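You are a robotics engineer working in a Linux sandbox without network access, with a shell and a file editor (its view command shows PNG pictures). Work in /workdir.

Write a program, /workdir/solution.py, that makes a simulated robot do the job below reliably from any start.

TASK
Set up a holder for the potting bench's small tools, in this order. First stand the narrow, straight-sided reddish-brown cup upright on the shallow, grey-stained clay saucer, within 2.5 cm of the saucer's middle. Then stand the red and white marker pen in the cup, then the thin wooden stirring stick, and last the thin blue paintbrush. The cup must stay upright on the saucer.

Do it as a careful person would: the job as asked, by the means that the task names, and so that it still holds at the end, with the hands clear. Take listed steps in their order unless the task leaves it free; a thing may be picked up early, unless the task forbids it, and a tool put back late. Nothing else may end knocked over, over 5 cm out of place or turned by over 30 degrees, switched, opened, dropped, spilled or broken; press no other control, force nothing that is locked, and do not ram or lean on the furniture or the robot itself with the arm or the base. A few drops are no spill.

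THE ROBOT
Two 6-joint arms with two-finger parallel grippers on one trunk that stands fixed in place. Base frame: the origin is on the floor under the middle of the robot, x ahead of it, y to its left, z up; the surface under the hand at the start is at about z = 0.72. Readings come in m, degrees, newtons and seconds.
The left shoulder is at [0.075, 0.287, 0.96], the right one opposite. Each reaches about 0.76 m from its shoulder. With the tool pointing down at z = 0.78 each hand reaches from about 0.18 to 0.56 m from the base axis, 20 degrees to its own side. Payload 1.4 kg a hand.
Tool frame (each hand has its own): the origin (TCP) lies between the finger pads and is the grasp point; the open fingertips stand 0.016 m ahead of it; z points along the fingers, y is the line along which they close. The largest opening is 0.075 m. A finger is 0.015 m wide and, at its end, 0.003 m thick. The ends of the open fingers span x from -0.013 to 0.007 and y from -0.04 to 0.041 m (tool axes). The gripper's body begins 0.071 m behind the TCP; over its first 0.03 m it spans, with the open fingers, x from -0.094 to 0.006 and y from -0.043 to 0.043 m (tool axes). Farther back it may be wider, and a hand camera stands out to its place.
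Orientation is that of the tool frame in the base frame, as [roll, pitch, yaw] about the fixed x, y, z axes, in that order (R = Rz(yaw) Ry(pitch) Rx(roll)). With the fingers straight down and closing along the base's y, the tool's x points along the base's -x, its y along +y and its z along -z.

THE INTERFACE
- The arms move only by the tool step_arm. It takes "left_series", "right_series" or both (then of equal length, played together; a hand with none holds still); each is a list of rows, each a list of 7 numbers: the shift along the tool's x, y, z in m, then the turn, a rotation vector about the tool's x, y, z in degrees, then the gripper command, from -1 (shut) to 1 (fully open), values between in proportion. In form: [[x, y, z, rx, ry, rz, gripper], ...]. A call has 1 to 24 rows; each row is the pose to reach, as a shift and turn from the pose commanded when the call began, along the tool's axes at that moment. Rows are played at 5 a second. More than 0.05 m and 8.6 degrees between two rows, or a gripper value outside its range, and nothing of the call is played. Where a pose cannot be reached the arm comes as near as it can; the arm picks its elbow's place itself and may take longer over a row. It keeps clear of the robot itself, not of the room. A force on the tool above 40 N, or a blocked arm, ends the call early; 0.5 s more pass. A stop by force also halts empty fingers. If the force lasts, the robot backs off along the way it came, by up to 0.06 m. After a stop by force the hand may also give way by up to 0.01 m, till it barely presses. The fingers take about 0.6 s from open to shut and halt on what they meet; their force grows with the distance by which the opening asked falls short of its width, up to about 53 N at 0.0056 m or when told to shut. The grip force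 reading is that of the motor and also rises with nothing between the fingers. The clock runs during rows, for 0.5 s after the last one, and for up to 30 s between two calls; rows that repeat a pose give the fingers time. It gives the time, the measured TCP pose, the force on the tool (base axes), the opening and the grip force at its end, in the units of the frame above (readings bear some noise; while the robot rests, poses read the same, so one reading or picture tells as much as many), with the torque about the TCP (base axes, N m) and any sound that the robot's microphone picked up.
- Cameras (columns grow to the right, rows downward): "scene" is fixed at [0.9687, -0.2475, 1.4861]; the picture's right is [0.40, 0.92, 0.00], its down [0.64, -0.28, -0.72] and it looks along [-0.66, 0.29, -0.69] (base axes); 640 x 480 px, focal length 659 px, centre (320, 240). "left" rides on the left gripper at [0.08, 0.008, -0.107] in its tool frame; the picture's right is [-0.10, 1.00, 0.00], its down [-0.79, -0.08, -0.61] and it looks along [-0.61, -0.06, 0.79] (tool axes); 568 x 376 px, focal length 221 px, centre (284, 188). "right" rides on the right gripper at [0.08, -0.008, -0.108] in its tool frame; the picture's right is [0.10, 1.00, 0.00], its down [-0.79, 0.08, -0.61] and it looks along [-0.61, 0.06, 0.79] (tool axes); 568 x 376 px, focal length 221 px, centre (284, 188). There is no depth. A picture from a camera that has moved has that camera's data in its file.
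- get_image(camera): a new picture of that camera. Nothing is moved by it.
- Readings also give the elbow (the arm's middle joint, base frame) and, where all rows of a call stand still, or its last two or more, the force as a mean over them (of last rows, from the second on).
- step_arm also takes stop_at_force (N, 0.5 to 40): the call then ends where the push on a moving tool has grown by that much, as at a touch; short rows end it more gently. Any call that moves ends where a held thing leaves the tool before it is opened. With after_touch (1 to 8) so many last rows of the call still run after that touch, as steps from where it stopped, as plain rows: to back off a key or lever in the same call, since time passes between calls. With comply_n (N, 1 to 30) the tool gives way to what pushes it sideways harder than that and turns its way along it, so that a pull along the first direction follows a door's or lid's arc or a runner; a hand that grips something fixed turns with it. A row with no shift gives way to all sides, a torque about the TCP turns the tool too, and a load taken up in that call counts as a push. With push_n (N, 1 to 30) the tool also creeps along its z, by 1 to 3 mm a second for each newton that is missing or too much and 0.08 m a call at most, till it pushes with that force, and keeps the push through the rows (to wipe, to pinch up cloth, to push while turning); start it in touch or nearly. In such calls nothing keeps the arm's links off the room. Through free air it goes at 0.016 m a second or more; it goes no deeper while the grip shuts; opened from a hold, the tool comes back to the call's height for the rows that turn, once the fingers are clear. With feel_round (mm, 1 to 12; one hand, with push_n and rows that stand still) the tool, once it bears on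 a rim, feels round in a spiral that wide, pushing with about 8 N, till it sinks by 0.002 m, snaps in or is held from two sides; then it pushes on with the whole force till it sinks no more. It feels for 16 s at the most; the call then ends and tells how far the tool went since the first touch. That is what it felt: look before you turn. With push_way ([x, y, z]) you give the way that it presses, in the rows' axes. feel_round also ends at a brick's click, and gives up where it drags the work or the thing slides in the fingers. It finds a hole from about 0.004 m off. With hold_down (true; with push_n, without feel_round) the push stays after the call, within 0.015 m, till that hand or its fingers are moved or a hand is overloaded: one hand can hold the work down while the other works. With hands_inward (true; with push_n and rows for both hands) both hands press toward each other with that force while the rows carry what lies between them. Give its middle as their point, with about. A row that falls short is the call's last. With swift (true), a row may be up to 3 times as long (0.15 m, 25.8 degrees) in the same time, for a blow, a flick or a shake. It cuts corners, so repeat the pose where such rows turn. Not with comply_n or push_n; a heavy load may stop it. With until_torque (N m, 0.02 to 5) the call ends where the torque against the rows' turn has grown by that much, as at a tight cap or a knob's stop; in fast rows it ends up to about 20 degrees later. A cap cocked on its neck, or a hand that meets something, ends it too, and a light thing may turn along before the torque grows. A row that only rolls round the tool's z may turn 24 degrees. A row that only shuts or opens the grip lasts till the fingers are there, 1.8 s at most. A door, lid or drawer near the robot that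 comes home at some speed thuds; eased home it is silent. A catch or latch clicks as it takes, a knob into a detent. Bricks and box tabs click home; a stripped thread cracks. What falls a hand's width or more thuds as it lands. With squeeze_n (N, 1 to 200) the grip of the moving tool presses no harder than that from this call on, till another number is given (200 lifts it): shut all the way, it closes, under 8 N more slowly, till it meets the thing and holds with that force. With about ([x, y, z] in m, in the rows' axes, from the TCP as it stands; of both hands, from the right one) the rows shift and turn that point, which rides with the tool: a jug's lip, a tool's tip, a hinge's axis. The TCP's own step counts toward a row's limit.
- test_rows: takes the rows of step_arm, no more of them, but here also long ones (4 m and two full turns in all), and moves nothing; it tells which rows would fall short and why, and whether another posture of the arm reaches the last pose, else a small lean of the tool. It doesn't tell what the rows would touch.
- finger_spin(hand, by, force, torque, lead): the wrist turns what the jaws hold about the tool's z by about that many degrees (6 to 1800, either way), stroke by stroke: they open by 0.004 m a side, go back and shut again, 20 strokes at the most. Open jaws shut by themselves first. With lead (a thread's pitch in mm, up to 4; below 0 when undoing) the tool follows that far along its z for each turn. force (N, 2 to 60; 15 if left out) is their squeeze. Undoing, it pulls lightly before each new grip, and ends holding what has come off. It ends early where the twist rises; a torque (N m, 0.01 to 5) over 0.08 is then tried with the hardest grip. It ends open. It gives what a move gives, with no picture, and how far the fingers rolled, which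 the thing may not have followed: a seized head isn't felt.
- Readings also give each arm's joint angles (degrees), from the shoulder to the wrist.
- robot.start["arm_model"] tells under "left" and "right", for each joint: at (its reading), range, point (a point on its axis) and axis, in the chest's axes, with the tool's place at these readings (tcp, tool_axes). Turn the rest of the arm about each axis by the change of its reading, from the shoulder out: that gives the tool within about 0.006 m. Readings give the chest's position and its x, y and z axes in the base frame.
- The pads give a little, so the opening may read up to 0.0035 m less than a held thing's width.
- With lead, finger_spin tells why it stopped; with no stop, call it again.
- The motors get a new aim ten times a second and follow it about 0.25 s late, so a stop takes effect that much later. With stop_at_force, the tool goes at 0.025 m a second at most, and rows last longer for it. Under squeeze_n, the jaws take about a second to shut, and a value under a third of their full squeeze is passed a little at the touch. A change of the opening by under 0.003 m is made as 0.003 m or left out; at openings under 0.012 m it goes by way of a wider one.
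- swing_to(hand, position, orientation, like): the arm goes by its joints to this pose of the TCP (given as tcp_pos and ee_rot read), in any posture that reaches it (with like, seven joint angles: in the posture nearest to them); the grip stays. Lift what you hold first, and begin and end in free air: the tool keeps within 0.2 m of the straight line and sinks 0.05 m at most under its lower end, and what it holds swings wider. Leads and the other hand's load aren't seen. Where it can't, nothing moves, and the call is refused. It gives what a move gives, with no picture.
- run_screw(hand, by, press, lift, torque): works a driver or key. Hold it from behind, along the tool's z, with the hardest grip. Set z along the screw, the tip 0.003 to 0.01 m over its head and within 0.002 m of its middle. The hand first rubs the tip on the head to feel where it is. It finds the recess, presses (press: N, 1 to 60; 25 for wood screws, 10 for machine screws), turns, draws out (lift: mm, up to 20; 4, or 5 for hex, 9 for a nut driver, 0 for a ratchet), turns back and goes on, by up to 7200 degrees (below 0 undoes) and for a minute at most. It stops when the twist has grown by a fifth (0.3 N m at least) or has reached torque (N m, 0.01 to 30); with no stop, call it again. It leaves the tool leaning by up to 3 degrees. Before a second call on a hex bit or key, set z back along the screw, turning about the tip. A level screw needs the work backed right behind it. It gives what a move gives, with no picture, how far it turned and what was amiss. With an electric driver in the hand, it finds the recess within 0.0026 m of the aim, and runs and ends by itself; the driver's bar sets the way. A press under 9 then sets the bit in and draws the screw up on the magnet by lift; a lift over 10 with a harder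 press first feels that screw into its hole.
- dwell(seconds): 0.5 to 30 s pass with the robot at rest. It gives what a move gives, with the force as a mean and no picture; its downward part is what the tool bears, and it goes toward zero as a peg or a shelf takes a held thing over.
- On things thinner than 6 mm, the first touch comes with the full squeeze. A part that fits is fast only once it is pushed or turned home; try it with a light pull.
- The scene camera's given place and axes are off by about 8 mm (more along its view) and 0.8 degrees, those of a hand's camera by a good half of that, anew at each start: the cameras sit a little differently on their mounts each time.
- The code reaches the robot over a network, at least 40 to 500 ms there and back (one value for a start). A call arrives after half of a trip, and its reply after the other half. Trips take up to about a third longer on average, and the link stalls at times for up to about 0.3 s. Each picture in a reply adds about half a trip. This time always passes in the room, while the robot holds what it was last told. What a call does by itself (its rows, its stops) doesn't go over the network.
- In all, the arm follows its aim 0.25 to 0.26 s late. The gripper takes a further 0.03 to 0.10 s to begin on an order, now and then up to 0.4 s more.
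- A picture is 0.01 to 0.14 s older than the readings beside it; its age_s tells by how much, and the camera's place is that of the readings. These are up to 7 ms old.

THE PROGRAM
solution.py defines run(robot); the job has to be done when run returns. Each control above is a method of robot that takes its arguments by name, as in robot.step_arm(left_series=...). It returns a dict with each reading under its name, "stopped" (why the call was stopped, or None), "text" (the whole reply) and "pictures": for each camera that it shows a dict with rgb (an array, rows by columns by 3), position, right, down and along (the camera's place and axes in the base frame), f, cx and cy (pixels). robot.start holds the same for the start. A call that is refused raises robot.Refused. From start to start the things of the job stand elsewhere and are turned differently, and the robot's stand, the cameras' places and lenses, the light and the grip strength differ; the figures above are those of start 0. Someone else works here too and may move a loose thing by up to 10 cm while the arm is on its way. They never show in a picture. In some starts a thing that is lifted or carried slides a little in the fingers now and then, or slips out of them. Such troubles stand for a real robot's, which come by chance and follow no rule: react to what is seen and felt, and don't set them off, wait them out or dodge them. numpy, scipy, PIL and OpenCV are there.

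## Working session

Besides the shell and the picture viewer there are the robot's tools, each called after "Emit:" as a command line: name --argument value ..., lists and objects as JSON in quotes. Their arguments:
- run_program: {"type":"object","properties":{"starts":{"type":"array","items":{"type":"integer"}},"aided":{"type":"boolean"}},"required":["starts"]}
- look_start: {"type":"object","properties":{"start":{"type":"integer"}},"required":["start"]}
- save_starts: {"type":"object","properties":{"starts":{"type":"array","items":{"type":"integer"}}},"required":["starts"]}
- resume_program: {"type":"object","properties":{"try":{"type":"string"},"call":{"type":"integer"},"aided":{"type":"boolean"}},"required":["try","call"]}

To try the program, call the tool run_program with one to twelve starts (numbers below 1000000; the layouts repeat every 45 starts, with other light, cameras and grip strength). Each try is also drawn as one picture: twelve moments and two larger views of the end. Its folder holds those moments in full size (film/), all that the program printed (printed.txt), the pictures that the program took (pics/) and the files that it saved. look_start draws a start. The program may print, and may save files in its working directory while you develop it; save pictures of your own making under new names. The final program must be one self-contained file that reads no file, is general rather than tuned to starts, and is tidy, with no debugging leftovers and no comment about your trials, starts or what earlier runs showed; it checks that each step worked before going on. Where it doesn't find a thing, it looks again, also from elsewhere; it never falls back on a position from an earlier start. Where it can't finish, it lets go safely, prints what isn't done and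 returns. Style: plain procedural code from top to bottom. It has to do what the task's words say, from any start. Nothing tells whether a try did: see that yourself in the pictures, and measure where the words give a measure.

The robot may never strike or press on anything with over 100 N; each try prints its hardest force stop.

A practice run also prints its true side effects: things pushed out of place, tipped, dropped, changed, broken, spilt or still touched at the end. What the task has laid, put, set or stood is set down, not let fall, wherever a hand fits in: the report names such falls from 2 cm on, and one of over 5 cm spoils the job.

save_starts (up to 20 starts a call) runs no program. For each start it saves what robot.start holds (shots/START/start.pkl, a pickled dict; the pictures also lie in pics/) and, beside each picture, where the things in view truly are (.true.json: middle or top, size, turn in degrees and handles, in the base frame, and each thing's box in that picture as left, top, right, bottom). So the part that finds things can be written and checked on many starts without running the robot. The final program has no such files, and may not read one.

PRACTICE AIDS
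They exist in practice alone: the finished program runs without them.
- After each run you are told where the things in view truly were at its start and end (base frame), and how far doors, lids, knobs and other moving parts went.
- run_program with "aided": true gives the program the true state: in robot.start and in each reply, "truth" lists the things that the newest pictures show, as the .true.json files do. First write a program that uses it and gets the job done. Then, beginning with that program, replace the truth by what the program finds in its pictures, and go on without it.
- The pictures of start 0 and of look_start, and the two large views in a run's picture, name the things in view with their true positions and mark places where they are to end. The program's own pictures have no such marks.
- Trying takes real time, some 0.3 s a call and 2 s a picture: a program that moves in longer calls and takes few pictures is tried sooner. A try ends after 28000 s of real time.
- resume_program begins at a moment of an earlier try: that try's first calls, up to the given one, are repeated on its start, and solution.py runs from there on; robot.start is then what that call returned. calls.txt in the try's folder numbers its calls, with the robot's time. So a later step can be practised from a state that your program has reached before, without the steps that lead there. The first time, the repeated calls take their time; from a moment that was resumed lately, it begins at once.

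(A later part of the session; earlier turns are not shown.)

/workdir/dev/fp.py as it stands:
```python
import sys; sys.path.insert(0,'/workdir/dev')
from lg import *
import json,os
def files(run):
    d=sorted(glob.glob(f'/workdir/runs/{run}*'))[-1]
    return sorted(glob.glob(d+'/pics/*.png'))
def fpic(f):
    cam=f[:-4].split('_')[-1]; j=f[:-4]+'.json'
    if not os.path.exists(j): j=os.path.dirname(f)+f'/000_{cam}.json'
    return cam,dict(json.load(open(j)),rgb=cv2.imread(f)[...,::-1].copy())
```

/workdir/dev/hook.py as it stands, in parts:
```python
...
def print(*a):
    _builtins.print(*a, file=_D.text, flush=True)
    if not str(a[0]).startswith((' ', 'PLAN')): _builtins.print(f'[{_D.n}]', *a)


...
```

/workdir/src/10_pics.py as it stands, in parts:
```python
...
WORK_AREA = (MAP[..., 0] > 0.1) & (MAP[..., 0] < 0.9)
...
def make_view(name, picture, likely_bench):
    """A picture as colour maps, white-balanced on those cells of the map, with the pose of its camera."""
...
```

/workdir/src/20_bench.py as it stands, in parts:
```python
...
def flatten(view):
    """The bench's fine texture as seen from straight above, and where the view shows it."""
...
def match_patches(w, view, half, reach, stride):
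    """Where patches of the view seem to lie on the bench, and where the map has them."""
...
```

```bash
cd /workdir && cat src/00_head.py src/10_pics.py src/60_plan.py && cat dev/lg.py && ls runs | tail -30 && ls runs/015*487*/ runs/015*487*/pics | head -60
```

```text
"""Stand the cup on the saucer, then the marker, the stick and the brush in the cup.

The bench's texture serves as a map: every hand picture is matched to it, which gives the
true pose of that hand whatever its motors read. Things are found by fitting their outlines
to the pictures, and every grasp and path is chosen among sampled ones for reach and room.
A thing's pose is its foot (the middle of one end) and its axis. Units are m and rad.
"""
from itertools import combinations, product
from types import SimpleNamespace as Record

import cv2
import numpy as np
from scipy import ndimage
from scipy.linalg import block_diag
from scipy.optimize import least_squares
from scipy.spatial import ConvexHull
from scipy.spatial.distance import cdist
from scipy.spatial.transform import Rotation

BENCH = 0.72
UP = np.array([0.0, 0.0, 1.0])
HANDS = ("left", "right")
OTHER = {"left": "right", "right": "left"}
DEG = np.pi / 180
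RNG = np.random.default_rng(0)


# ---------------------------------------------------------------- geometry and kinematics

ARM_BASE = {"left": np.array([0.06, 0.3, 0.96]), "right": np.array([0.06, -0.3, 0.96])}
SHOULDER, UPPER_ARM, FOREARM, FOREARM_KINK, WRIST_LINK = 0.02, 0.264, 0.2522, 13.76 * DEG, 0.074
WRIST_TO_TCP = np.array([0.044, 0.0, 0.1663])
JOINT_LOW = np.array([-148, -88, 26, -88, -82, -118]) * DEG
JOINT_HIGH = np.array([148, 118, 175, 88, 82, 118]) * DEG
FULL_OPENING = 0.075


def dot(a, b):
    return np.einsum("...i,...i->...", a, b)


def norm(v):
    return np.sqrt(dot(v, v))


def unit(v):
    return v / np.maximum(norm(v), 1e-9)[..., None]


def turn(rotvec):
    return Rotation.from_rotvec(rotvec).as_matrix()


def rotvec(R):
    return Rotation.from_matrix(R).as_rotvec()


def apply(R, v):
    return np.einsum("...ij,...j->...i", R, v)


def in_batches(function, rows, size):
    return np.concatenate([function(rows[i:i + size]) for i in range(0, max(len(rows), 1), size)])


def heading(angle):
    """The level unit vector at that azimuth."""
    return np.stack([np.cos(angle), np.sin(angle), np.zeros_like(angle)], -1)


def azimuth(v):
    return np.arctan2(v[..., 1], v[..., 0])


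def triad(first, second):
    """Axes, as columns: along the first direction, toward the second one, and across both."""
    third = unit(np.cross(first, second))
    return np.stack(np.broadcast_arrays(first, np.cross(third, first), third), -1)


def forward(hand, q):
    """TCP position, tool axes, and the shoulder, elbow, fourth joint, wrist and fifth axis."""
    q1, q2, q3, q4, q5, q6 = (q[..., i, None] for i in range(6))
    out, side = heading(q1[..., 0]), heading(q1[..., 0] + np.pi / 2)

    def link(angle):
        return np.sin(angle) * out + np.cos(angle) * UP

    pitch = q2 + q3 + q4
    shoulder = ARM_BASE[hand] + SHOULDER * out
    elbow = shoulder + UPPER_ARM * link(q2)
    fourth = elbow + FOREARM * link(q2 + q3 - FOREARM_KINK)
    wrist = fourth + WRIST_LINK * link(pitch)
    z = np.cos(q5) * link(pitch) + np.sin(q5) * side
    fifth_axis = link(pitch + np.pi / 2)
    x = np.cos(q6) * fifth_axis + np.sin(q6) * np.cross(z, fifth_axis)
    R = np.stack([x, np.cross(z, x), z], -1)
    return wrist + R @ WRIST_TO_TCP, R, (shoulder, elbow, fourth, wrist, fifth_axis)


def inverse(hand, p, R):
    """Elbow-up joint angles. Out of reach, the third one falls below its range."""
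    wrist = p - R @ WRIST_TO_TCP - ARM_BASE[hand]
    q1 = azimuth(wrist)
    out, side = heading(q1), heading(q1 + np.pi / 2)
    x, z = R[..., 0], R[..., 2]
    q5 = np.arcsin(np.clip(dot(z, side), -1, 1))
    pitch = np.arctan2(dot(z, out), z[..., 2]) % (2 * np.pi)
    fifth_axis = np.cos(pitch)[..., None] * out - np.sin(pitch)[..., None] * UP
    q6 = np.arctan2(dot(x, np.cross(z, fifth_axis)), dot(x, fifth_axis))
    far = dot(wrist, out) - SHOULDER - WRIST_LINK * np.sin(pitch)
    high = wrist[..., 2] - WRIST_LINK * np.cos(pitch)
    cosine = (far**2 + high**2 - UPPER_ARM**2 - FOREARM**2) / (2 * UPPER_ARM * FOREARM)
    bend = np.arccos(np.clip(cosine, -1, 1))
    q2 = np.arctan2(far, high) - np.arctan2(FOREARM * np.sin(bend), UPPER_ARM + FOREARM * np.cos(bend))
    q3 = bend + FOREARM_KINK
    return np.stack([q1, q2, q3, pitch - q2 - q3, q5, q6], -1)


def joint_room(q):
    return np.minimum(q - JOINT_LOW, JOINT_HIGH - q).min(-1)


def pose_gap(pose, start):
    """Shift and rotation vector, in base axes, from one pose to another."""
    return np.concatenate([pose[0] - start[0], rotvec(pose[1] @ np.swapaxes(start[1], -1, -2))], -1)


def displaced(pose, gap):
    return pose[0] + gap[..., :3], turn(gap[..., 3:]) @ pose[1]


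def raised(pose, height):
    return pose[0] + height * UP, pose[1]


def jacobian(hand, q):
    pose = forward(hand, q)
    return np.stack([pose_gap(forward(hand, q + step), pose) for step in 1e-5 * np.eye(6)], -1) / 1e-5


# ---------------------------------------------------------------- pictures

MAP_STEP = 0.0015
MAP = np.float32(np.dstack(np.meshgrid(np.arange(0.03, 0.95, MAP_STEP), np.arange(-0.7, 0.7, MAP_STEP), BENCH, indexing="ij")))
WORK_AREA = (MAP[..., 0] > 0.1) & (MAP[..., 0] < 0.9)
RED, CLAY, WOOD, BLUE, WHITE, LIGHT = range(6)
HUES = ((0, 16, 0.45), (-32, 24, 0.25), (-81, 43, 0.18), (120, 35, 0.25))  # hue, half width, full chroma
GRIPPER_IN_PICTURE = np.array([(208, 140), (246, 140), (240, 250), (328, 250), (322, 140), (360, 140), (475, 255), (455, 376),
                               (113, 376), (93, 255)])


def project(camera, points):
    seen = (points - camera.t) @ camera.R
    return camera.centre + camera.f * seen[..., :2] / np.maximum(seen[..., 2:], 1e-4)


def back_project(camera, pixels, height=BENCH):
    """Where the pixels' rays meet a level plane; rays that miss it end far away."""
    flat = (pixels - camera.centre) / camera.f
    rays = np.concatenate([flat, np.ones_like(flat[..., :1])], -1) @ camera.R.T
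    return camera.t + rays * (height - camera.t[2]) / np.minimum(rays[..., 2:], -1e-3)


def shifted(camera, change):
    """The camera moved by a shift and a rotation vector."""
    return Record(t=camera.t + change[:3], R=turn(change[3:6]) @ camera.R, f=camera.f, centre=camera.centre)


def to_bytes(values):
    return np.clip(100 * values + 150.5, 0, 255).astype(np.uint8)


def from_bytes(values):
    return (values.astype(np.float32) - 150) / 100


def on_map(values, points, order=0):
    return ndimage.map_coordinates(values, np.moveaxis(points - MAP[0, 0], -1, 0)[:2] / MAP_STEP, order=order)


def make_view(name, picture, likely_bench):
    """A picture as colour maps, white-balanced on those cells of the map, with the pose of its camera."""
    axes = np.stack([picture["right"], picture["down"], picture["along"]], 1)
    view = Record(name=name, t=np.array(picture["position"], float), R=Rotation.from_matrix(axes).as_matrix(),
                  f=picture["f"], centre=np.array([picture["cx"], picture["cy"]]) - 0.5)
    rgb = cv2.GaussianBlur(picture["rgb"].astype(np.float32), (0, 0), 0.5) + 8
    rows, columns = view.shape = rgb.shape[:2]
    unhidden = np.ones(view.shape, np.uint8)
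    if name in HANDS:
        cv2.fillPoly(unhidden, [GRIPPER_IN_PICTURE], 0)
    grey = rgb.mean(2)
    colour = np.log(np.dstack([rgb[..., 0] / rgb[..., 1], rgb[..., 2] / rgb[..., 1], grey]))
    u, v = np.meshgrid(np.arange(0, columns, 3), np.arange(0, rows, 3))
    middling = (grey[v, u] > 100) & (grey[v, u] < 215)
    bench = middling & (unhidden[v, u] > 0) & on_map(likely_bench, back_project(view, np.dstack([u, v])))
    sample = colour[v, u][bench if bench.sum() > 220 else grey[v, u] >= np.median(grey)]
    white = np.median(sample, 0)
    off_white = norm(sample[:, :2] - white[:2])
    colour -= np.median(sample[off_white <= np.median(off_white)], 0)
    a, b, light = np.moveaxis(colour, -1, 0)
    hue, chroma = np.degrees(np.arctan2(b, a)), np.hypot(a, b)
    maps = [np.clip(2 - 2 * np.abs(hue - middle) / half, 0, 1) * np.clip((chroma - 0.04) / full, 0, 1)
            for middle, half, full in HUES]
    maps[WOOD] *= np.clip(3 + 4 * light, 0, 1)
    maps += [np.clip(light / 0.35, 0, 1) * np.clip(2 - chroma / 0.17, 0, 1), light]
    view.maps = np.array([[to_bytes(cv2.GaussianBlur(m, (0, 0), blur) if blur else m) for m in maps] for blur in range(3)])
    colour = cv2.GaussianBlur(colour, (0, 0), 0.9)
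    plain = (norm(colour[..., :2]) < 0.11) & (colour[..., 2] > -0.65) & (grey < 240) & (unhidden > 0)
    view.bench_coloured = cv2.morphologyEx(plain.astype(np.uint8), cv2.MORPH_CLOSE, np.ones((3, 3), np.uint8))
    return view


def read_maps(view, pixels, channel, blur):
    """The colour maps at those pixels, one channel for each column; NaN outside the picture."""
    rows, columns = view.shape
    u, v = pixels[..., 0].astype(np.float32), pixels[..., 1].astype(np.float32)
    values = cv2.remap(view.maps[blur].reshape(-1, columns), u, v + channel * rows, cv2.INTER_LINEAR)
    return np.where((u >= 0) & (u <= columns - 1) & (v >= 0) & (v <= rows - 1), from_bytes(values), np.nan)


def climb(score, x, spread, blurs, tries=200):
    """Maximise score(candidates, blur) by sampling ever closer round the best ones."""
    spread = np.diag(np.square(spread))
    for blur in blurs:
        candidates = RNG.multivariate_normal(x, spread, tries, method="cholesky")
        candidates[0] = x
        best = candidates[np.argsort(-score(candidates, blur))[:max(10, tries // 40)]]
        x = np.average(best, 0, 0.75 ** np.arange(len(best)))
        spread = 0.2 * spread + 0.7 * np.cov(best.T)
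    return x, score(x[None], 0)[0]


# ---------------------------------------------------------------- planning

PLACE = {"cup": "saucer", "marker": "cup", "stick": "cup", "brush": "cup"}
GRIP_AT = {"cup": (0.042, 0.06), "marker": (0.1, 0.124), "stick": (0.125, 0.168), "brush": (0.135, 0.185)}
OPENING = {"cup": FULL_OPENING, "marker": 0.04, "stick": 0.028, "brush": 0.028}
HOVER = {"cup": 0.08, "marker": 0.05, "stick": 0.05, "brush": 0.05}
CLOSE_OVER = {"cup": 0.045, "marker": 0.022, "stick": 0.014, "brush": 0.014}
STAGES = {"saucer": (0.045, 0.024, 0.01), "cup": (CUP_DEPTH + 0.035, CUP_DEPTH + 0.01, CUP_DEPTH - 0.025), "bench": (0.04,)}
FINGERTIP_CORNERS = np.array([[0.006, 0, 0.0145], [-0.005, 0, 0.015]])
LEAST_MARGIN = 0.4


def merit(margin):
    """Flat where a margin is ample and steep where it is not."""
    return -np.exp(-2 * np.maximum(margin, 0)) + 2 * np.minimum(margin, 0) - 0.5 * (margin < LEAST_MARGIN)


def search(score, low, high, tries=3000):
    """The best point of a box by score(points), and its score."""
    low, high = np.array(low, float), np.array(high, float)
    samples = RNG.uniform(low, high, (tries, len(low)))
    found = [climb(lambda x, _: score(np.clip(x, low, high)), x, 0.1 * (high - low), range(9), 100)
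             for x in samples[np.argsort(-in_batches(score, samples, 300))[:2]]]
    x, value = max(found, key=lambda f: f[1])
    return np.clip(x, low, high), value


def margins(w, hand, name, poses, others):
    """The least joint margin and the least room over several poses of each candidate for handling a thing."""
    q = np.stack([inverse(hand, *pose) for pose in poses])
    joints = joint_room(q + w.arms[hand].offset).min(0) / (15 * DEG)
    space = np.full(len(joints), -1.0)
    space[joints > 0] = room(w, hand, q[:, joints > 0], OPENING[name], others, taking=name).min(0).clip(-1)
    return np.stack([joints, space])


def holding_pose(load, foot, axis, across):
    """The tool pose that puts its load there, with the fingers closing along across."""
    R = triad(axis, across) @ np.swapaxes(triad(load.axis, np.array([0.0, 1.0, 0.0])), -1, -2)
    return foot - apply(R, load.foot), R


def grasp(name, thing, plan, x):
    """The load and the tool pose for grips x: place along the thing, tilt toward its foot and spin about it.

    On the plan's side 1 the thing's foot points to the hand's camera, on side -1 away from it.
    """
    along, tilt, spin = x[..., 0, None], x[..., 1, None], x[..., 2, None]
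    axis = np.concatenate([-plan.side * np.cos(tilt), 0 * tilt, -np.sin(tilt)], -1)
    first, depth = np.array([1.0, 0.0, 0.0]), 0 * tilt
    if thing.state != "standing":
        down = np.concatenate([-plan.side * np.sin(tilt), 0 * tilt, np.cos(tilt)], -1)
        tips = (down @ FINGERTIP_CORNERS.T).max(-1, keepdims=True) - 0.003 * (thing.state == "propped")
        first, depth = triad(thing.axis, -UP)[:, 1], np.maximum(tips - SHAPES[name].radius, 0) / np.cos(tilt)
    load = Record(name=name, foot=depth * UP - along * axis, axis=axis, side=plan.side, flip=plan.flip,
                  state="standing" if name == "cup" and thing.axis[2] > 0.7 else "lying")
    approach = np.cos(spin) * first + np.sin(spin) * np.cross(thing.axis, first)
    return load, holding_pose(load, thing.foot, thing.axis, plan.side * np.cross(thing.axis, approach))


def goal_box(name, place):
    """Limits of a goal: a spin, then a spot on the bench or a rod's offsets at the cup's floor and rim."""
    if place == "bench":
        return [-4, 0.25, -0.4], [4, 0.6, 0.4]
    offsets = [CUP_BORE - SHAPES[name].radius] * 4 if place == "cup" else []
    return -np.r_[4, offsets], np.r_[4, offsets]


def goal_on_bench(w, load, y):
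    body, way = SHAPES[load.name], heading(y[..., 0])
    middle = np.concatenate([y[..., 1:], BENCH + 0 * y[..., :1]], -1)
    if load.state == "standing":
        pose = holding_pose(load, middle, UP, way)
    else:
        pose = holding_pose(load, middle + body.radius * UP - body.length / 2 * way, way, load.side * np.cross(UP, way))
    line = middle[..., None, :] + np.linspace(-0.5, 0.5, 7)[:, None] * body.length * way[..., None, :]
    inland = on_map(w.open_bench, line, 1)
    space = np.stack([clearance(w, line, load.name), inland]).min(-1) - body.radius
    return pose, UP, merit(space[0] / 0.07) + 3 * merit(space[1] / 0.05)


def goal_in_cup(w, load, y):
    cup, body = w.things["cup"], SHAPES[load.name]
    at_floor, at_rim = (np.concatenate([y[..., i:i + 2], 0 * y[..., :1]], -1) for i in (1, 3))
    bottom, axis = cup.foot + (CUP_FLOOR + 0.001) * UP + at_floor, unit(CUP_DEPTH * UP + at_rim - at_floor)
    pose = holding_pose(load, bottom + load.flip * body.length * axis, -axis if load.flip else axis, heading(y[..., 0]))
    value = 2 * merit((CUP_BORE - body.radius - np.maximum(norm(at_floor) - 0.004, norm(at_rim))) / 0.01)
    line = bottom[..., None, :] + np.linspace(0, body.length + 0.05, 40)[:, None] * axis[..., None, :]
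    away = unit(cup.foot * [1, 1, 0])
    for name, thing in w.things.items():
        if thing.state == "in cup":
            value = value + 1.5 * merit((distance_to(name, thing, line).min(-1) - body.radius + 0.004) / 0.009)
        elif name in RODS and name != load.name:
            offset = (cup.foot - ends(name, thing).mean(0)) * [1, 1, 0]
            away = away + unit(offset) * np.clip(2.5 - norm(offset) / 0.08, 0, 1)
    return pose, axis / axis[..., 2:], value + 0.3 * np.tanh(axis @ unit(away) / 0.15) * (load.name != RODS[-1])


def goal_poses(w, load, place, y):
    """For goals y: the tool poses at the stages on the way down, at the bottom and backed off, and the merit of that way."""
    if place == "saucer":
        pose, way, value = holding_pose(load, w.things["saucer"].foot + SAUCER_FLOOR * UP, UP, heading(y[..., 0])), UP, 0
    else:
        pose, way, value = (goal_in_cup if place == "cup" else goal_on_bench)(w, load, y)
    p, R = pose
    back = (p - 0.07 * R[..., 2] + 0.015 * UP, R) if place == "cup" else raised(pose, HOVER[load.name])
    return [(p + height * way, R) for height in STAGES[place]], pose, back, value


def plan_transfer(w, name, place, least):
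    """The hand, the grip and the goal that leave the most room to take the thing and to set it down, or None."""
    thing, length, plans = w.things[name], SHAPES[name].length, []
    along = np.array((0.36 * length, GRIP_AT[name][1]) if place == "bench" else GRIP_AT[name])
    tilts = (15 * DEG if thing.state == "standing" else -40 * DEG, 90 * DEG if name == "cup" else 40 * DEG)
    spins, level_grip = ((-0.15, 0.15), 15) if thing.state == "lying" else ((-4, 4), 3)
    for hand, side, flip in product(HANDS, (1, -1), (False, True) if name in ("marker", "stick") else (False,)):
        plan, others = Record(hand=hand, side=side, flip=flip, place=place), resting_spheres(OTHER[hand])

        def judge(x):
            load, pose = grasp(name, thing, plan, x)
            stages, down, back, value = goal_poses(w, load, place, x[:, 3:])
            rooms = np.r_[margins(w, hand, name, [pose, raised(pose, HOVER[name])], others),
                          margins(w, hand, name, [stages[0], down, back], others)]
            for tried in w.tried_grips:
                value = value - 0.5 * np.exp(-norm(pose_gap(pose, tried) / np.repeat([0.04, 30 * DEG], 3)) ** 2)
            return value + merit(rooms).sum(0) - level_grip * pose[1][:, 2, 1] ** 2, rooms.min(0)

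        grips = zip(length - along[::-1] if flip else along, tilts, spins)
        x, plan.value = search(lambda x: judge(x)[0], *(np.r_[grip, goal] for grip, goal in zip(grips, goal_box(name, place))))
        plan.grip, plan.goal = x[:3], x[3:]
        if judge(x[None])[1][0] > least:
            plans.append(plan)
    return max(plans, key=lambda plan: plan.value, default=None)


def plan_goal(w, arm, place, last=None):
    """The goal for the load as it now sits in the hand, close to the last goal if there is one."""
    load, others, start = arm.load, resting_spheres(OTHER[arm.hand]), true_pose(arm)[0]

    def judge(y):
        stages, down, back, value = goal_poses(w, load, place, y)
        rooms = margins(w, arm.hand, load.name, [stages[0], down, back], others)
        change = 0 if last is None else 3 * (1 - np.cos(y[:, 0] - last[0])) + norm(y[:, 1:] - last[1:]) ** 2 / 0.05**2
        return value + merit(rooms).sum(0) - change - norm(down[0] - start), rooms.min(0)

    y = search(lambda y: judge(y)[0], *goal_box(load.name, place))[0]
    if judge(y[None])[1][0] < LEAST_MARGIN / 2:
        raise Trouble(f"the {load.name} cannot be brought to the {place} as it is held")
    return y


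def plan_view(w, arm, points, others, unlike):
    """A pose from which the hand's camera shows those points clear of the other arm and unlike other cameras do."""
    middle = points.mean(0)

    def score(q):
        p, R, _ = forward(arm.hand, q)
        lens = p + R @ arm.lens
        seen = (points - lens[:, None]) @ (R @ arm.mount[1])
        u, v = np.moveaxis(arm.focal * seen[..., :2] / np.maximum(seen[..., 2:], 0.02), -1, 0)
        free = np.minimum.reduce([280 - np.abs(u), v + 185, np.interp(np.abs(u), (80, 225), (-50, 65)) - v]).min(1)
        value = merit(np.maximum(free / 35, free / 250)) + merit(joint_room(q + arm.offset) / (15 * DEG))
        value -= 5 * np.maximum(norm(lens - middle), 0.2)
        for camera in unlike:
            value += 1.5 * norm(np.cross(unit((lens - middle)[:, :2] @ np.eye(2, 3)), unit((camera.t - middle) * [1, 1, 0])))
        good = free > -50
        sight = points - lens[good, None]
        to_spheres = others[0] - lens[good, None]
        share = np.clip(sight @ np.swapaxes(to_spheres, 1, 2) / dot(sight, sight)[..., None], 0, 0.85)
        unhidden = (norm(to_spheres[:, None] - share[..., None] * sight[:, :, None]) - others[1]).min((1, 2))
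        value[good] += 6 + 0.5 * merit(unhidden / 0.02 + 0.5) + 2 * merit(room(w, arm.hand, q[good], FULL_OPENING, others) / 2)
        return value

    q = search(score, np.array([-70, -30, 35, -70, -70, -110]) * DEG, np.array([70, 70, 150, 80, 70, 110]) * DEG, 6000)[0]
    return forward(arm.hand, q)[:2]


def has_room(w, arm, pose, least):
    q, others = inverse(arm.hand, *pose), present_spheres(w.arms[OTHER[arm.hand]])
    return joint_room(q) > 0 and room(w, arm.hand, q, max(arm.opening, arm.width), others) > least


def travel(w, arm, pose):
    """Go to a pose by the joints, by way of one or two other postures where things are in the way."""
    start, end = inverse(arm.hand, *true_pose(arm)), inverse(arm.hand, *pose)
    others, opening = present_spheres(w.arms[OTHER[arm.hand]]), max(arm.opening, arm.width)
    share = np.linspace(0, 1, 17)[:, None]
    at_start, at_end = room(w, arm.hand, np.array([start, end]), opening, others, arm.load)
    if not has_room(w, arm, pose, 0):
        raise Trouble(f"there is no room for the {arm.hand} hand")

    def judge(x, gain):
        vias = start + np.array([[1], [2]]) / 3 * (end - start) + x.reshape(-1, 2, 6)
        stops = np.concatenate([np.tile(start, (len(x), 1, 1)), vias, np.tile(end, (len(x), 1, 1))], 1)
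        path = (stops[:, :-1, None] + share * np.diff(stops, axis=1)[:, :, None]).reshape(len(x), -1, 6)
        p = forward(arm.hand, path)[0]
        needed = np.minimum(np.minimum(at_start + gain * norm(p - p[:, :1]), at_end + gain * norm(p - p[:, -1:])) - 0.15, 1.2)
        lack = np.maximum(needed - room(w, arm.hand, path, opening, others, arm.load), 0)
        lack += np.maximum(4 - joint_room(vias).min(1, keepdims=True) / DEG, 0) / 10
        return -lack.max(1) - 3 * lack.mean(1) - 0.1 * norm(x), lack.max(1), stops

    stops = [start, end]
    if judge(np.zeros((1, 12)), 30)[1][0] > 0:
        for spread, gain in ((0.12, 30), (0.25, 30), (0.4, 20), (0.25, 6)):
            x = climb(lambda x, _: judge(x, gain)[0], np.zeros(12), [spread] * 12, range(8), 60)[0]
            _, (lack,), (stops,) = judge(x[None], gain)
            if lack < 0.3:
                break
        else:
            raise Trouble(f"there is no free way for the {arm.hand} hand")
    for first, last in zip(stops, stops[1:]):
        glide(w, arm, forward(arm.hand, first + share * (last - first))[:2], 0.7 if arm.load else 1.0)


def aimed(hand, x, y, z, yaw, pitch, roll):
    """A tool pose: y and the turns are mirrored for the right hand, the pitch is from straight down, in degrees."""
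    side = 1 if hand == "left" else -1
    R = Rotation.from_euler("ZYZ", [side * yaw, 180 - pitch, side * roll], degrees=True).as_matrix()
    return np.array([x, side * y, z]), R


def rest_pose(hand):
    return aimed(hand, 0.2, 0.3, 1.0, 0, 10, 0)


def resting_spheres(hand):
    return arm_spheres(hand, inverse(hand, *rest_pose(hand)), FULL_OPENING)
import sys; sys.path.insert(0,'/workdir/dev'); sys.path.insert(0,'/workdir')
from core import *
import pickle,glob
from tools_sheet import sheet
np.set_printoptions(suppress=True,linewidth=220,precision=2)
def load(run):
    d=run if '/' in run else sorted(glob.glob(f'/workdir/runs/{run}*'))[-1]
    f=open(d+'/log.pkl','rb'); x=pickle.load(f)
    if isinstance(x,dict): return x
    D=dict(log=[],fits=[],solid=[])
    while True:
        D[{'call':'log','fit':'fits','solid':'solid'}[x[0]]].append(x[1])
        try: x=pickle.load(f)
        except Exception: return D
def pic(D,call,cam):
    p=D['log'][call][2]['pictures'][cam]; return dict(p,rgb=cv2.imdecode(p['rgb'],1))
def view_of(D,v):
    x=make_view(v['name'],pic(D,v['call'],v['name']),WORK_AREA); x.t,x.R,x.call=v['t'],v['R'],v['call']; x.rgb=pic(D,v['call'],v['name'])['rgb']; return x
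def overlay(view,name,foot,axis,size=300,col=(0,255,0),img=None):
    b=SHAPES[name]; c=foot+axis*b.length/2; uv=project(view,c); dist=max(((c-view.t)@view.R)[2],0.03)
    half=min(max(b.length,2*b.radius)*0.75*view.f/dist,260); s=size/(2*half)
    M=np.array([[s,0,size/2-s*uv[0]],[0,s,size/2-s*uv[1]]]); im=cv2.warpAffine(np.ascontiguousarray(view.rgb[...,::-1]) if img is None else img,M,(size,size),flags=cv2.INTER_CUBIC)
    T=triad(axis,np.array([0.3,0.5,0.1]))
    for h in (0,b.length):
        P=foot+h*axis+b.radius*(heading(np.arange(0,6.28,0.3 if b.radius>0.02 else 1.0))@T[:,[1,2,0]].T)
        for u in project(view,P): cv2.circle(im,tuple((M@np.r_[u,1]).round().astype(int).clip(-9999,9999).tolist()),1,col,-1)
    return im
def show_fits(D,sel,out='/workdir/tmp/a.png',cols=6,size=300):
    ims=[];lab=[]
    for f in D['fits']:
        if sel(f):
            for v in f['views']:
                x=view_of(D,v); ims.append(overlay(x,f['name'],f['foot'],f['axis'],size))
                q=outline_score(f['name'],f['foot'][None],f['axis'][None],x,0,0.078 if f['state']=='in cup' else 0)[0]
                lab.append(f"{f['n']} {f['name'][:3]} {f['state'][:4]} {v['name'][0]} {q:.2f}")
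    sheet(ims,out,cols,1,lab)
def joints(D,a,b):
    aim={}; prev={}
    for n,(k,kw,r) in enumerate(D['log']):
        if k=='get_image': continue
        q={h:inverse(h,*read_pose(r,h)) for h in HANDS}
        if k=='swing_to': aim[kw['hand']]=(np.array(kw['position']),Rotation.from_euler('xyz',kw['orientation'],degrees=True).as_matrix())
        if k=='step_arm':
            h=[x for x in HANDS if x+'_series' in kw][0]; rows=np.array(kw[h+'_series']); p,R=aim[h]; a0=inverse(h,p,R)
            aim[h]=(p+R@rows[-1,:3],R@turn(rows[-1,3:6]*DEG)); a1=inverse(h,*aim[h])
            if a<=n<=b: print(n,h[0],len(rows),'daim',(a1-a0)/DEG,'dq',(q[h]-prev[h])/DEG,'lag',(a1-q[h])/DEG)
        prev=q
012_start186
012_start188
012_start189
012_start191
012_start194
012_start195
013_start450
013_start451
013_start452
013_start466
013_start468
013_start471
013_start472
013_start474
014_start475
014_start476
014_start478
014_start479
014_start480
014_start482
014_start485
014_start486
015_start487
015_start488
015_start489
015_start490
015_start491
015_start492
015_start493
015_start494
runs/015_start487/:
calls.txt
film
film.png
pics
printed.txt
solution.py

runs/015_start487/pics:
000_left.json
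000_left.png
000_right.json
000_right.png
000_scene.json
000_scene.png
006_scene.json
006_scene.png
008_left.json
008_left.png
011_left.json
011_left.png
013_left.json
013_left.png
016_left.json
016_left.png
018_left.json
018_left.png
022_left.json
022_left.png
026_right.json
026_right.png
029_right.json
029_right.png
031_right.json
031_right.png
034_right.json
034_right.png
036_right.json
036_right.png
040_right.json
040_right.png
043_scene.json
043_scene.png
045_left.json
045_left.png
048_left.json
048_left.png
050_left.json
050_left.png
053_left.json
053_left.png
055_left.json
055_left.png
059_left.json
059_left.png
063_right.json
063_right.png
066_right.json
066_right.png
068_right.json
```

```bash
cd /workdir && cat src/50_motion.py src/40_room.py && cat dev/t_wb.py dev/hook.py dev/build.sh
```

```text
# ---------------------------------------------------------------- moving and looking

ROW_SHIFT, ROW_TURN = 0.036, 6.5 * DEG
JOINT_LAG = np.array([0.18, 0.72, 0.38, 0.37, 0.3, 0.28]) * DEG
CUP_SAG = np.array([1.3, 1.3, 1.4, 8, 10, 10]) * DEG  # for each metre of lever
SQUEEZE = 22


class Trouble(Exception):
    """A step cannot go on as planned."""


def read_pose(reply, hand):
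    return np.array(reply[hand + "_tcp_pos"]), Rotation.from_euler("xyz", reply[hand + "_ee_rot"], degrees=True).as_matrix()


def note_reply(w, reply):
    w.reply = reply
    for hand, arm in w.arms.items():
        arm.q, arm.width = inverse(hand, *read_pose(reply, hand)), reply[hand + "_grip_width"]


def take_aim(w, arm):
    """Make the pose that the arm is in its commanded pose, from which rows are counted."""
    position, orientation, joints = (list(w.reply[arm.hand + key]) for key in ("_tcp_pos", "_ee_rot", "_joint angles"))
    arm.aim = inverse(arm.hand, *read_pose(w.reply, arm.hand))
    note_reply(w, w.robot.swing_to(hand=arm.hand, position=position, orientation=orientation, like=joints))


def play(w, arm, aims):
    """Command those motor angles as rows, with the arm's present grip."""
    p0, R0, _ = forward(arm.hand, arm.aim)
    p, R, _ = forward(arm.hand, aims)
    grip = 2 * arm.opening / FULL_OPENING - 1
    rows = np.c_[(p - p0) @ R0, rotvec(R0.T @ R) / DEG, np.full(len(p), grip)]
    note_reply(w, w.robot.step_arm(**{arm.hand + "_series": rows.tolist()}, squeeze_n=SQUEEZE))
    arm.aim = aims[-1]
    reason = w.reply["stopped"]
    if not reason and np.abs(arm.aim - arm.q).max() > 6 * DEG:
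        reason = "it fell short"
    if reason:
        take_aim(w, arm)
        raise Trouble(f"the {arm.hand} arm stopped: {reason}")
    if arm.load and not holds(arm, arm.load.name):
        raise Trouble(f"the {arm.load.name} slipped out of the fingers")


def holds(arm, name):
    diameter = 2 * SHAPES[name].radius
    return max(0.002, diameter - 0.009) < arm.width < diameter + 0.005


def set_grip(w, arm, opening):
    arm.opening = opening
    play(w, arm, np.tile(arm.aim, (3, 1)))


def straight_line(start, end, count=30):
    return displaced(start, np.linspace(0, 1, count)[:, None] * pose_gap(end, start))


def glide(w, arm, poses, pace=1.0, touching=False):
    """Ease the true tool along those poses, leading each joint by its sag and by the lag of its friction."""
    path = motor_angles(arm, poses)
    if joint_room(path).min() < -8 * DEG:
        raise Trouble(f"the {arm.hand} arm cannot reach")
    path += np.linspace(1, 0, len(path))[:, None] * (arm.q - path[0])
    steps = pose_gap(forward(arm.hand, path[1:]), forward(arm.hand, path[:-1]))
    effort = np.r_[0, np.cumsum(np.maximum(norm(steps[:, :3]) / ROW_SHIFT, norm(steps[:, 3:]) / ROW_TURN) + 1e-9)] / pace
    marks = np.linspace(0, effort[-1], int(effort[-1] / 13) + 2)
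    for begin, end in zip(marks, marks[1:]):
        share = np.linspace(0, 1, int(1.5 * (end - begin)) + 4)[1:]
        at = begin + (end - begin) * share**2 * (3 - 2 * share)
        q = np.stack([np.interp(at, effort, joint) for joint in path.T], 1)
        way = np.sign(q[-1] - (q[len(q) // 2] if len(q) > 5 else arm.q)) * (np.abs(q - arm.q).max(0) > 0.15 * DEG)
        sag = arm.sag + (CUP_SAG * jacobian(arm.hand, q)[:, 2] if arm.load and arm.load.name == "cup" else 0)
        lead = arm.aim - arm.q
        lead = lead + np.minimum(np.arange(1, len(q) + 1) / 2, 1)[:, None] * (sag + way * JOINT_LAG - lead)
        play(w, arm, np.r_[q + lead, (q + lead)[-1:]])
        if not touching:
            arm.sag = np.clip(arm.sag + 0.5 * (q[-1] - arm.q), -2 * DEG, 2 * DEG)


def move_straight(w, arm, pose, pace=0.3, tolerance=np.inf, touching=False):
    """Move the true tool there in a straight line, and correct it until it is within the tolerance; returns the miss."""
    for _ in range(4):
        glide(w, arm, straight_line(true_pose(arm), pose), pace, touching)
        miss = norm(true_pose(arm)[0] - pose[0])
        if miss > 0.03:
            raise Trouble(f"something is in the way of the {arm.hand} hand")
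        if miss < tolerance:
            break
    return miss


def look(w, *cameras):
    """New views, with the true poses of their cameras."""
    views = []
    for name in cameras:
        picture = w.robot.get_image(camera=name)["pictures"][name]
        view = make_view(name, picture, WORK_AREA if name == "scene" else WORK_AREA & w.map.seen)
        if name == "scene":
            view.t, view.R, view.exact = w.scene.t, w.scene.R, True
        else:
            arm = w.arms[name]
            R = view.R @ arm.mount[1].T
            arm.q = view.q = inverse(name, view.t - R @ arm.mount[0], R)
            register(w, arm, view)
        views.append(view)
    return views


# ---------------------------------------------------------------- room for the arms

VOXEL = 0.008
COLUMNS = np.dstack(np.meshgrid(np.arange(0.04, 0.95, VOXEL), np.arange(-0.7, 0.7, VOXEL), BENCH, indexing="ij"))
LEVELS = np.arange(0, 0.38, VOXEL)
BEAM_FRONT, BEAM_SIDE, BEAM_TOP = 0.172, 0.43, 0.865
HOME_ZONE_TOP = 0.89
HOME_ZONE = np.array([(0, -0.48), (0.38, -0.46), (0.46, -0.3), (0.46, 0.3), (0.38, 0.46), (0, 0.48)])
FINGER_SPHERES = [(x, thickness / 2, z, radius) for z, thickness, radius, xs in (  # in mm, from a finger's inner face
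    (12, 2.5, 2.5, (-4, 0, 4)), (5, 3.6, 3.5, (-10, -3.5, 3)), (-4, 5, 4.5, (-17, -7, 2.5)), (-16, 8, 6.5, (-24, -11.5, 0.5)),
    (-30, 14, 9, (-33, -17, -2)), (-46, 20, 12, (-52, -29, -5)), (-66, 26, 15, (-80, -56, -32, -8))) for x in xs]
BODY_SPHERES = [(x, y, -88, 20) for x in (-76, -44, -12) for y in (-32, 0, 32)] + [
    (-44, 0, -120, 35), (-44, 0, -160, 40), (-85, 0, -108, 20), (20, 0, -115, 18), (52, 0, -122, 18), (88, 0, -120, 26)]
HAND_SPHERES = np.array([(x, side * y, z, radius, side * 1000) for x, y, z, radius in FINGER_SPHERES for side in (1, -1)]
                        + [sphere + (0,) for sphere in BODY_SPHERES]) / 1000
BETWEEN_ARMS = 0.035
LINK_RADII = np.array([0.042, 0.045, 0.04, 0.04, 0.05, 0.045])


def inside_hull(points, spots):
    sides = ConvexHull(points).equations
    return (spots @ sides[:, :2].T + sides[:, 2]).max(-1) < -VOXEL


def bare_bench(views):
    """For each view, the map's cells at which it shows the same flat texture as a view from elsewhere."""
    parts = [flatten(view) for view in views]
    for part in parts:
        part.texture = np.clip(part.texture - cv2.GaussianBlur(part.texture, (0, 0), 4), -0.08, 0.08)
    bare = np.zeros((len(views),) + MAP.shape[:2], np.uint8)
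    for i, j in combinations(range(len(views)), 2):
        if norm(views[i].t - views[j].t) > 0.05:
            both = parts[i].seen & parts[j].seen
            a, b = parts[i].texture * both, parts[j].texture * both
            ab, aa, bb = (cv2.GaussianBlur(m, (0, 0), 4) for m in (a * b, a * a, b * b))
            bare[[i, j]] |= both & (ab > 0.7 * np.sqrt(aa * bb) + 1e-5)
    return [cv2.morphologyEx(m, cv2.MORPH_OPEN, np.ones((7, 7), np.uint8)) for m in bare]


def open_bench(bare):
    """For each cell of the map, how far it is from the bench's edge and from what lies on the bench."""
    closed = cv2.morphologyEx(np.max(bare, 0), cv2.MORPH_CLOSE, cv2.getStructuringElement(cv2.MORPH_ELLIPSE, (19, 19)))
    return ndimage.distance_transform_edt(closed) * MAP_STEP


def obstacle_heights(w, views, bare):
    """For each column over the bench, how high it is filled with what the views cannot see the bench past.

    The things of the job are left out, and a wall keeps the arms between the robot and them.
    """
    heights, columns = np.ones(COLUMNS.shape[:2]), COLUMNS[..., :2]
    for view, seen in zip(views, bare):
        above = view.t[2] - BENCH
        for level in LEVELS[LEVELS < above - 0.05]:
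            cells = (view.t[:2] + (columns - view.t[:2]) * above / (above - level) - MAP[0, 0, :2]) / MAP_STEP
            free = cv2.remap(seen, cells[..., ::-1].astype(np.float32), None, cv2.INTER_NEAREST) > 0
            heights[free] = np.minimum(heights[free], level)
    spots = MAP[w.open_bench > 0.015][::10, :2]
    heights[~inside_hull(np.r_[spots, 5 * spots], columns) | (heights < 0.012)] = 0
    heights[inside_hull(HOME_ZONE, columns) & (heights > HOME_ZONE_TOP - BENCH)] = HOME_ZONE_TOP - BENCH
    heights = ndimage.grey_closing(ndimage.grey_opening(heights, 2), 3)
    zone = [HOME_ZONE]
    for name, thing in w.things.items():
        heights[np.min([distance_to(name, thing, COLUMNS + level * UP) for level in LEVELS], 0) < 0.02] = 0
        zone += [(end + 0.15 * heading(np.arange(12) * 30 * DEG))[:, :2] for end in ends(name, thing)]
    return np.where(inside_hull(np.concatenate(zone), columns), heights, 1)


def map_obstacles(w, heights):
    """Note the distance of each voxel from columns of those heights and from the robot's beam and mast."""
    x, y = COLUMNS[..., 0], np.abs(COLUMNS[..., 1])
    heights = np.maximum(heights, (BEAM_TOP - BENCH) * ((x < BEAM_FRONT) & (y < BEAM_SIDE)) + ((x < 0.05) & (y < 0.06)))
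    w.distances = ndimage.distance_transform_edt(LEVELS >= heights[..., None]) * VOXEL - VOXEL / 2


def distance_to(name, thing, points):
    """From a thing's bounding cylinder, less the saucer's hollow; below zero inside it."""
    body = SHAPES[name]
    along = (points - thing.foot) @ thing.axis
    radial = norm(points - thing.foot - along[..., None] * thing.axis) - body.radius
    length = np.interp(radial, (-0.02, -0.006), (SAUCER_FLOOR, body.length)) if name == "saucer" else body.length
    axial = np.abs(along - length / 2) - length / 2
    return np.hypot(np.maximum(radial, 0), np.maximum(axial, 0)) + np.minimum(np.maximum(radial, axial), 0)


def clearance(w, points, ignored):
    """Distance to the nearest obstacle or thing."""
    cells = np.moveaxis(points - COLUMNS[0, 0], -1, 0) / VOXEL
    gaps = [distance_to(name, thing, points) for name, thing in w.things.items() if name != ignored]
    return np.min(gaps + [ndimage.map_coordinates(w.distances, cells, order=1, mode="nearest")], 0)


def arm_spheres(hand, q, opening, load=None):
    """Centres and radii of spheres that cover the arm and what it holds."""
    p, R, (shoulder, elbow, fourth, wrist, fifth_axis) = forward(hand, q)
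    centres = HAND_SPHERES[:, :3] + np.outer(HAND_SPHERES[:, 4], [0, opening / 2, 0])
    radii = HAND_SPHERES[:, 3]
    if load:
        body = SHAPES[load.name]
        ring = body.radius * heading(np.arange(6) * 60 * DEG) @ triad(load.axis, np.array([0.0, 1.0, 0.0]))[:, [1, 2, 0]].T
        skin = np.concatenate([load.foot + k * body.length * load.axis + ring for k in np.linspace(0, 1, 9)])
        centres, radii = np.r_[centres, skin], np.r_[radii, np.full(len(skin), 0.007)]
    forearm = [fourth + share * (elbow - fourth) for share in np.linspace(0, 1, 4)]
    links = [wrist - 0.04 * fifth_axis, *forearm, (elbow + shoulder) / 2]
    centres = np.concatenate([p[..., None, :] + centres @ np.swapaxes(R, -1, -2), np.stack(links, -2)], -2)
    return centres, np.r_[radii, LINK_RADII]


def present_spheres(arm):
    return arm_spheres(arm.hand, inverse(arm.hand, *true_pose(arm)), arm.opening, arm.load)


def room(w, hand, q, opening, others, load=None, taking=None):
    """The arm's least clearance at each posture: 0 is a touch and 1 is comfortable, more for bigger parts.

    While a thing is being taken, that thing does not count and the fingertips may touch the bench.
    """
    def least(postures):
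        centres, radii = arm_spheres(hand, postures, opening, load)
        gaps = np.where((radii < 0.007) & bool(taking), 1, centres[..., 2] - BENCH - 0.7 * np.maximum(radii - 0.015, 0))
        gaps = np.minimum(gaps, clearance(w, centres, taking))
        from_others = (cdist(centres.reshape(-1, 3), others[0]) - others[1]).min(1) - BETWEEN_ARMS
        return ((np.minimum(gaps, from_others.reshape(gaps.shape)) - radii) / (0.005 + 0.5 * radii)).min(-1)

    return in_batches(least, q.reshape(-1, 6), 100).reshape(q.shape[:-1])
import sys; sys.path.insert(0,'/workdir/dev')
from lg import *
for run in sys.argv[1:]:
    D=load(run); S=D['log'][0][2]
    calls=[(n,kw['camera']) for n,(k,kw,r) in enumerate(D['log']) if k=='get_image']
    scene=make_view('scene',pic(D,calls[0][0],'scene'),WORK_AREA)
    w=Record(map=flatten(scene)); 
    for mode in (WORK_AREA,WORK_AREA&w.map.seen):
        s=''
        arms={}
        for hand in HANDS:
            p,R=read_pose(S,hand); v=make_view(hand,pic(D,0,hand),WORK_AREA); m=((v.t-p)@R,R.T@v.R)
            arms[hand]=Record(hand=hand,mount=m,lens=m[0],sights=[])
        for n,cam in calls[1:13]:
            if cam=='scene': continue
            v=make_view(cam,pic(D,n,cam),mode); a=arms[cam]; R=v.R@a.mount[1].T; v.q=inverse(cam,v.t-R@a.mount[0],R)
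            register(w,a,v); s+=f" {cam[0]}{len(getattr(v,'points',[])) if v.exact else '-'}"
        print(run,s,flush=True)


# ================================================================ development hooks
import pickle as _pickle, time as _time, traceback as _traceback
np.set_printoptions(suppress=True, linewidth=200, precision=1)
_NM = {'cup': 'stick cup', 'saucer': 'clay saucer', 'marker': 'marker pen', 'stick': 'stirring stick', 'brush': 'art brush'}
_D = Record(log=[], truth={}, n=0, fits=[], w=None, t=0.0, save=True)


_D.file = open('log.pkl', 'wb')


import builtins as _builtins
_D.text = open('dev.txt', 'w')


def print(*a):
    _builtins.print(*a, file=_D.text, flush=True)
    if not str(a[0]).startswith((' ', 'PLAN')): _builtins.print(f'[{_D.n}]', *a)


def _put(kind, x):
    _pickle.dump((kind, x), _D.file); _D.file.flush()


class _Proxy:
    def __init__(self, robot):
        self.robot, self.Refused = robot, robot.Refused
        self.start = robot.start
        _put('call', ('start', {}, _pack(robot.start)))
        self._truth(robot.start)

    def _truth(self, r):
        t = r.get('truth')
        if isinstance(t, dict): t = t.get('things')
        for x in t or []:
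            o = _D.truth.get(x['name'])
            if o and 'centre' in x and x['name'] != getattr(_D, 'held', 0):
                d = np.linalg.norm(np.array(x['centre']) - o['centre'])
                if d > 0.012: print(f"   TRUTH [{_D.n}] {x['name']} moved {d * 1000:.0f} to {x['centre']} tilt {x.get('tilt')}")
            _D.truth[x['name']] = x

    def __getattr__(self, k):
        def call(**kw):
            r = getattr(self.robot, k)(**kw)
            _D.n += 1; _D.t = r.get('time', _D.t)
            _put('call', (k, kw, _pack(r)))
            self._truth(r)
            if r.get('stopped'): print('   STOPPED', _D.n, r['stopped'])
            return r
        return call


def _pack(r):
    r = {k: v for k, v in r.items() if k not in ('arm_model',)}
    r['pictures'] = {c: dict(p, rgb=cv2.imencode('.png', p['rgb'])[1]) for c, p in (r.get('pictures') or {}).items()}
    return r


def _wrap(name, after):
    f = globals()[name]
    def g(*a, **k):
        t = _time.time(); r = f(*a, **k); after(r, _time.time() - t, *a, **k); return r
    globals()[name] = g


def _on_fit(r, dt, name, state, views, *a, **k):
    c = r.foot + r.axis * SHAPES[name].length / 2
    t = _D.truth.get(_NM[name]); e = ''
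    if t: e = f" err{(c - t['centre']) * 1000} tilt {np.degrees(np.arccos(abs(r.axis[2]))):.0f}/{t.get('tilt')}"
    print(f"   [{_D.n}] fit {name} {state} q{r.quality:.2f} tot{r.total:.2f} c{c * 1000} az{azimuth(r.axis) / DEG:.0f} el{np.arcsin(r.axis[2]) / DEG:.0f}{e} {dt:.1f}s")
    _put('fit', dict(n=_D.n, name=name, state=state, foot=r.foot, axis=r.axis, q=r.quality, truth=t,
                        views=[dict(name=v.name, t=v.t, R=v.R, call=getattr(v, 'call', 0)) for v in views]))


def _on_view(r, dt, name, picture, *a):
    r.call = _D.n


def _on_register(r, dt, w, arm, view):
    print(f"   [{view.call}] view {arm.hand} exact={view.exact} n={len(getattr(view, 'points', []))}",
          *((view.gap[:3] * 1000, view.gap[3:] / DEG, 'news', (view.gap - _D.guess)[:3] * 1000) if view.exact else ()))


_register = register
def register(w, arm, view):
    _D.guess = expected_gap(arm, view.q); _register(w, arm, view)


def _on_move(r, dt, w, arm, pose, *a, **k):
    g = pose_gap(true_pose(arm), pose)
    print(f"   [{_D.n}] t={_D.t:.0f} at {arm.hand} {pose[0] * 1000} q{(arm.q / DEG).round().astype(int)} err{g[:3] * 1000} {norm(g[3:]) / DEG:.1f}deg F{np.array(w.reply[arm.hand + '_wrist_force'])} w{arm.width * 1000:.1f} {dt:.1f}s")


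def _on_plan(p, dt, w, name, place, *a):
    print(f"PLAN {name} to {place} " + (f"{p.hand} side{p.side} flip{p.flip} v{p.value:.2f} s{p.grip[0] * 1000:.0f} tilt{p.grip[1] / DEG:.0f} spin{p.grip[2] / DEG:.0f} goal{p.goal[0] / DEG:.0f}{p.goal[1:] * 1000} {dt:.1f}s" if p else 'none'))


_wrap('fit', _on_fit); _wrap('make_view', _on_view); _wrap('register', _on_register)
_wrap('move_straight', _on_move); _wrap('travel', _on_move); _wrap('plan_transfer', _on_plan)
_wrap('plan_goal', lambda y, dt, *a: print(f"   goal {y[0] / DEG:.0f}{y[1:] * 1000} {dt:.1f}s"))
_wrap('set_grip', lambda r, dt, w, arm, o: print(f"   [{_D.n}] grip {arm.hand} {o * 1000:.0f} -> {arm.width * 1000:.1f} {w.reply[arm.hand + '_grasp_force']}N"))
_wrap('find_load', lambda r, dt, arm, *a: print(f"   load foot{arm.load.foot * 1000} axis{arm.load.axis * 100}"))
_wrap('find_lens', lambda r, dt, arm, v: print(f"   lens {(r - arm.mount[0]) * 1000}"))
_wrap('true_up_scene_camera', lambda r, dt, w, s: print(f"   scene {(r.t - s.t) * 1000} {(rotvec(r.R @ s.R.T) / DEG).round(2).tolist()}"))
_wrap('map_obstacles', lambda r, dt, w, *a: _put('solid', np.packbits(w.distances < 0)))
_wrap('start_work', lambda r, dt, *a: setattr(_D, 'w', r))
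_run = run


def run(robot):
    t = _time.time()
    try:
        _run(_Proxy(robot))
    except Exception:
        print(_traceback.format_exc())
    import resource
    print(f'END calls {_D.n} sim {_D.t:.0f}s real {_time.time() - t:.0f}s cpu {_time.process_time():.0f}s peak {resource.getrusage(0).ru_maxrss / 1000:.0f}MB')
#!/bin/bash
cd /workdir; cat src/[0-9]*.py > solution.py
if [ "$1" != final ]; then cat dev/hook.py >> solution.py; fi
python3 -c "import ast;ast.parse(open('solution.py').read())" && wc -l solution.py
```

```bash
cd /workdir && cat dev/core.py | head -20; cat > dev/t_487.py <<'E'
import sys; sys.path.insert(0,'/workdir/dev')
from fp import *
F=files(sys.argv[1])
P=[(os.path.basename(f),)+fpic(f) for f in F[:17]]
scene=make_view('scene',[p for n,c,p in P if c=='scene'][1],WORK_AREA)
w=Record(map=flatten(scene))
print('seen cells',w.map.seen.sum())
# start poses
import re
start={c:p for n,c,p in P[:3]}
for n,c,p in P[3:]:
    if c=='scene': continue
    v=make_view(c,p,WORK_AREA&w.map.seen)
    part=flatten(v)
    s=f"{n} t{v.t} seen {part.seen.sum()} both {(part.seen&w.map.seen).sum()}"
    for half,reach,stride in ((18,36,16),(18,36,8),(14,60,8)):
        a,b=match_patches(w,v,half,reach,stride)
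        ag=0;sh=''
        if len(a)>=4:
            H=cv2.findHomography(a[:,:2],b[:,:2],cv2.RANSAC,reach*0.0001+0.0012)[1]
            ag=H[:,0].sum(); sh=np.median((b-a)[H[:,0]>0],0)[:2]*1000 if ag else ''
        s+=f" | {len(a)} {ag} {sh}"
    print(s)
E
python3 dev/t_487.py 015_start487; cat runs/015_start487/calls.txt | head -50
```

```text
import glob,os
for _f in sorted(glob.glob('/workdir/src/[0-9]*.py')):
    exec(compile(open(_f).read(),_f,'exec'))
seen cells 129043
008_left.png t[0.3  0.35 1.05] seen 97540 both 40115 | 24 6 [30.95 39.08] | 90 14 [44.27 21.44] | 293 195 [-79.34 -16.79]
011_left.png t[0.2  0.1  1.07] seen 69876 both 57845 | 37 8 [-35.84  23.2 ] | 115 19 [-38.98  34.98] | 442 275 [-61.08  55.9 ]
013_left.png t[0.15 0.06 1.  ] seen 62673 both 12765 | 19 5 [-10.91  29.81] | 77 13 [39.52 16.44] | 118 16 [ 4.77 38.8 ]
016_left.png t[0.37 0.02 1.06] seen 14654 both 761 | 0 0  | 0 0  | 0 0 
018_left.png t[0.33 0.21 1.1 ] seen 133887 both 0 | 0 0  | 0 0  | 0 0 
022_left.png t[0.17 0.34 1.04] seen 46774 both 28413 | 18 5 [ 44.93 -26.4 ] | 78 14 [-31.7 -20.5] | 197 70 [-85.04  32.11]
026_right.png t[ 0.3  -0.35  1.05] seen 93290 both 20908 | 44 40 [-27.85  29.71] | 159 154 [-26.87  29.71] | 193 157 [-26.36  29.85]
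029_right.png t[ 0.23 -0.13  1.06] seen 71718 both 24582 | 49 45 [-16.42  37.13] | 205 186 [-16.47  37.25] | 236 185 [-14.64  37.09]
031_right.png t[ 0.18 -0.09  0.99] seen 99642 both 48802 | 121 108 [-9.3  31.55] | 474 441 [-8.89 31.52] | 487 348 [-10.3   32.02]
034_right.png t[ 0.4  -0.05  1.06] seen 84050 both 58184 | 133 127 [-4.51 31.64] | 529 516 [-4.38 31.58] | 546 475 [-4.1 31.4]
036_right.png t[ 0.36 -0.25  1.1 ] seen 99369 both 55059 | 121 117 [-3.57 24.58] | 491 471 [-3.7  24.61] | 535 462 [-4.31 24.71]
040_right.png t[ 0.2  -0.37  1.03] seen 110573 both 38846 | 95 90 [-24.25  26.82] | 391 369 [-24.76  26.87] | 420 330 [-24.45  26.86]
1 1.0 s swing_to
2 1.8 s swing_to
3 6.2 s step_arm
4 9.6 s step_arm
5 9.7 s get_image
6 13.3 s step_arm
7 13.3 s get_image
8 16.7 s step_arm
9 16.8 s get_image
10 20.4 s step_arm
11 20.5 s get_image
12 24.0 s step_arm
13 24.1 s get_image
14 27.3 s step_arm
15 27.4 s get_image
16 31.3 s step_arm
17 35.1 s step_arm
18 35.2 s get_image
19 38.5 s step_arm
20 41.9 s step_arm
21 42.0 s get_image
22 45.4 s step_arm
23 45.5 s get_image
24 49.3 s step_arm
25 49.4 s get_image
26 53.3 s step_arm
27 53.4 s get_image
28 56.9 s step_arm
29 57.0 s get_image
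30 61.2 s step_arm
31 65.0 s step_arm
32 65.1 s get_image
33 68.7 s step_arm
34 68.8 s get_image
35 73.2 s step_arm
36 73.3 s get_image
37 76.8 s step_arm
38 76.9 s get_image
39 80.9 s step_arm
40 81.0 s get_image
41 84.2 s step_arm
42 84.3 s get_image
43 87.6 s step_arm
44 87.7 s get_image
45 92.3 s step_arm
46 96.7 s step_arm
47 96.7 s get_image
48 100.5 s step_arm
49 104.2 s step_arm
50 104.2 s get_image
```

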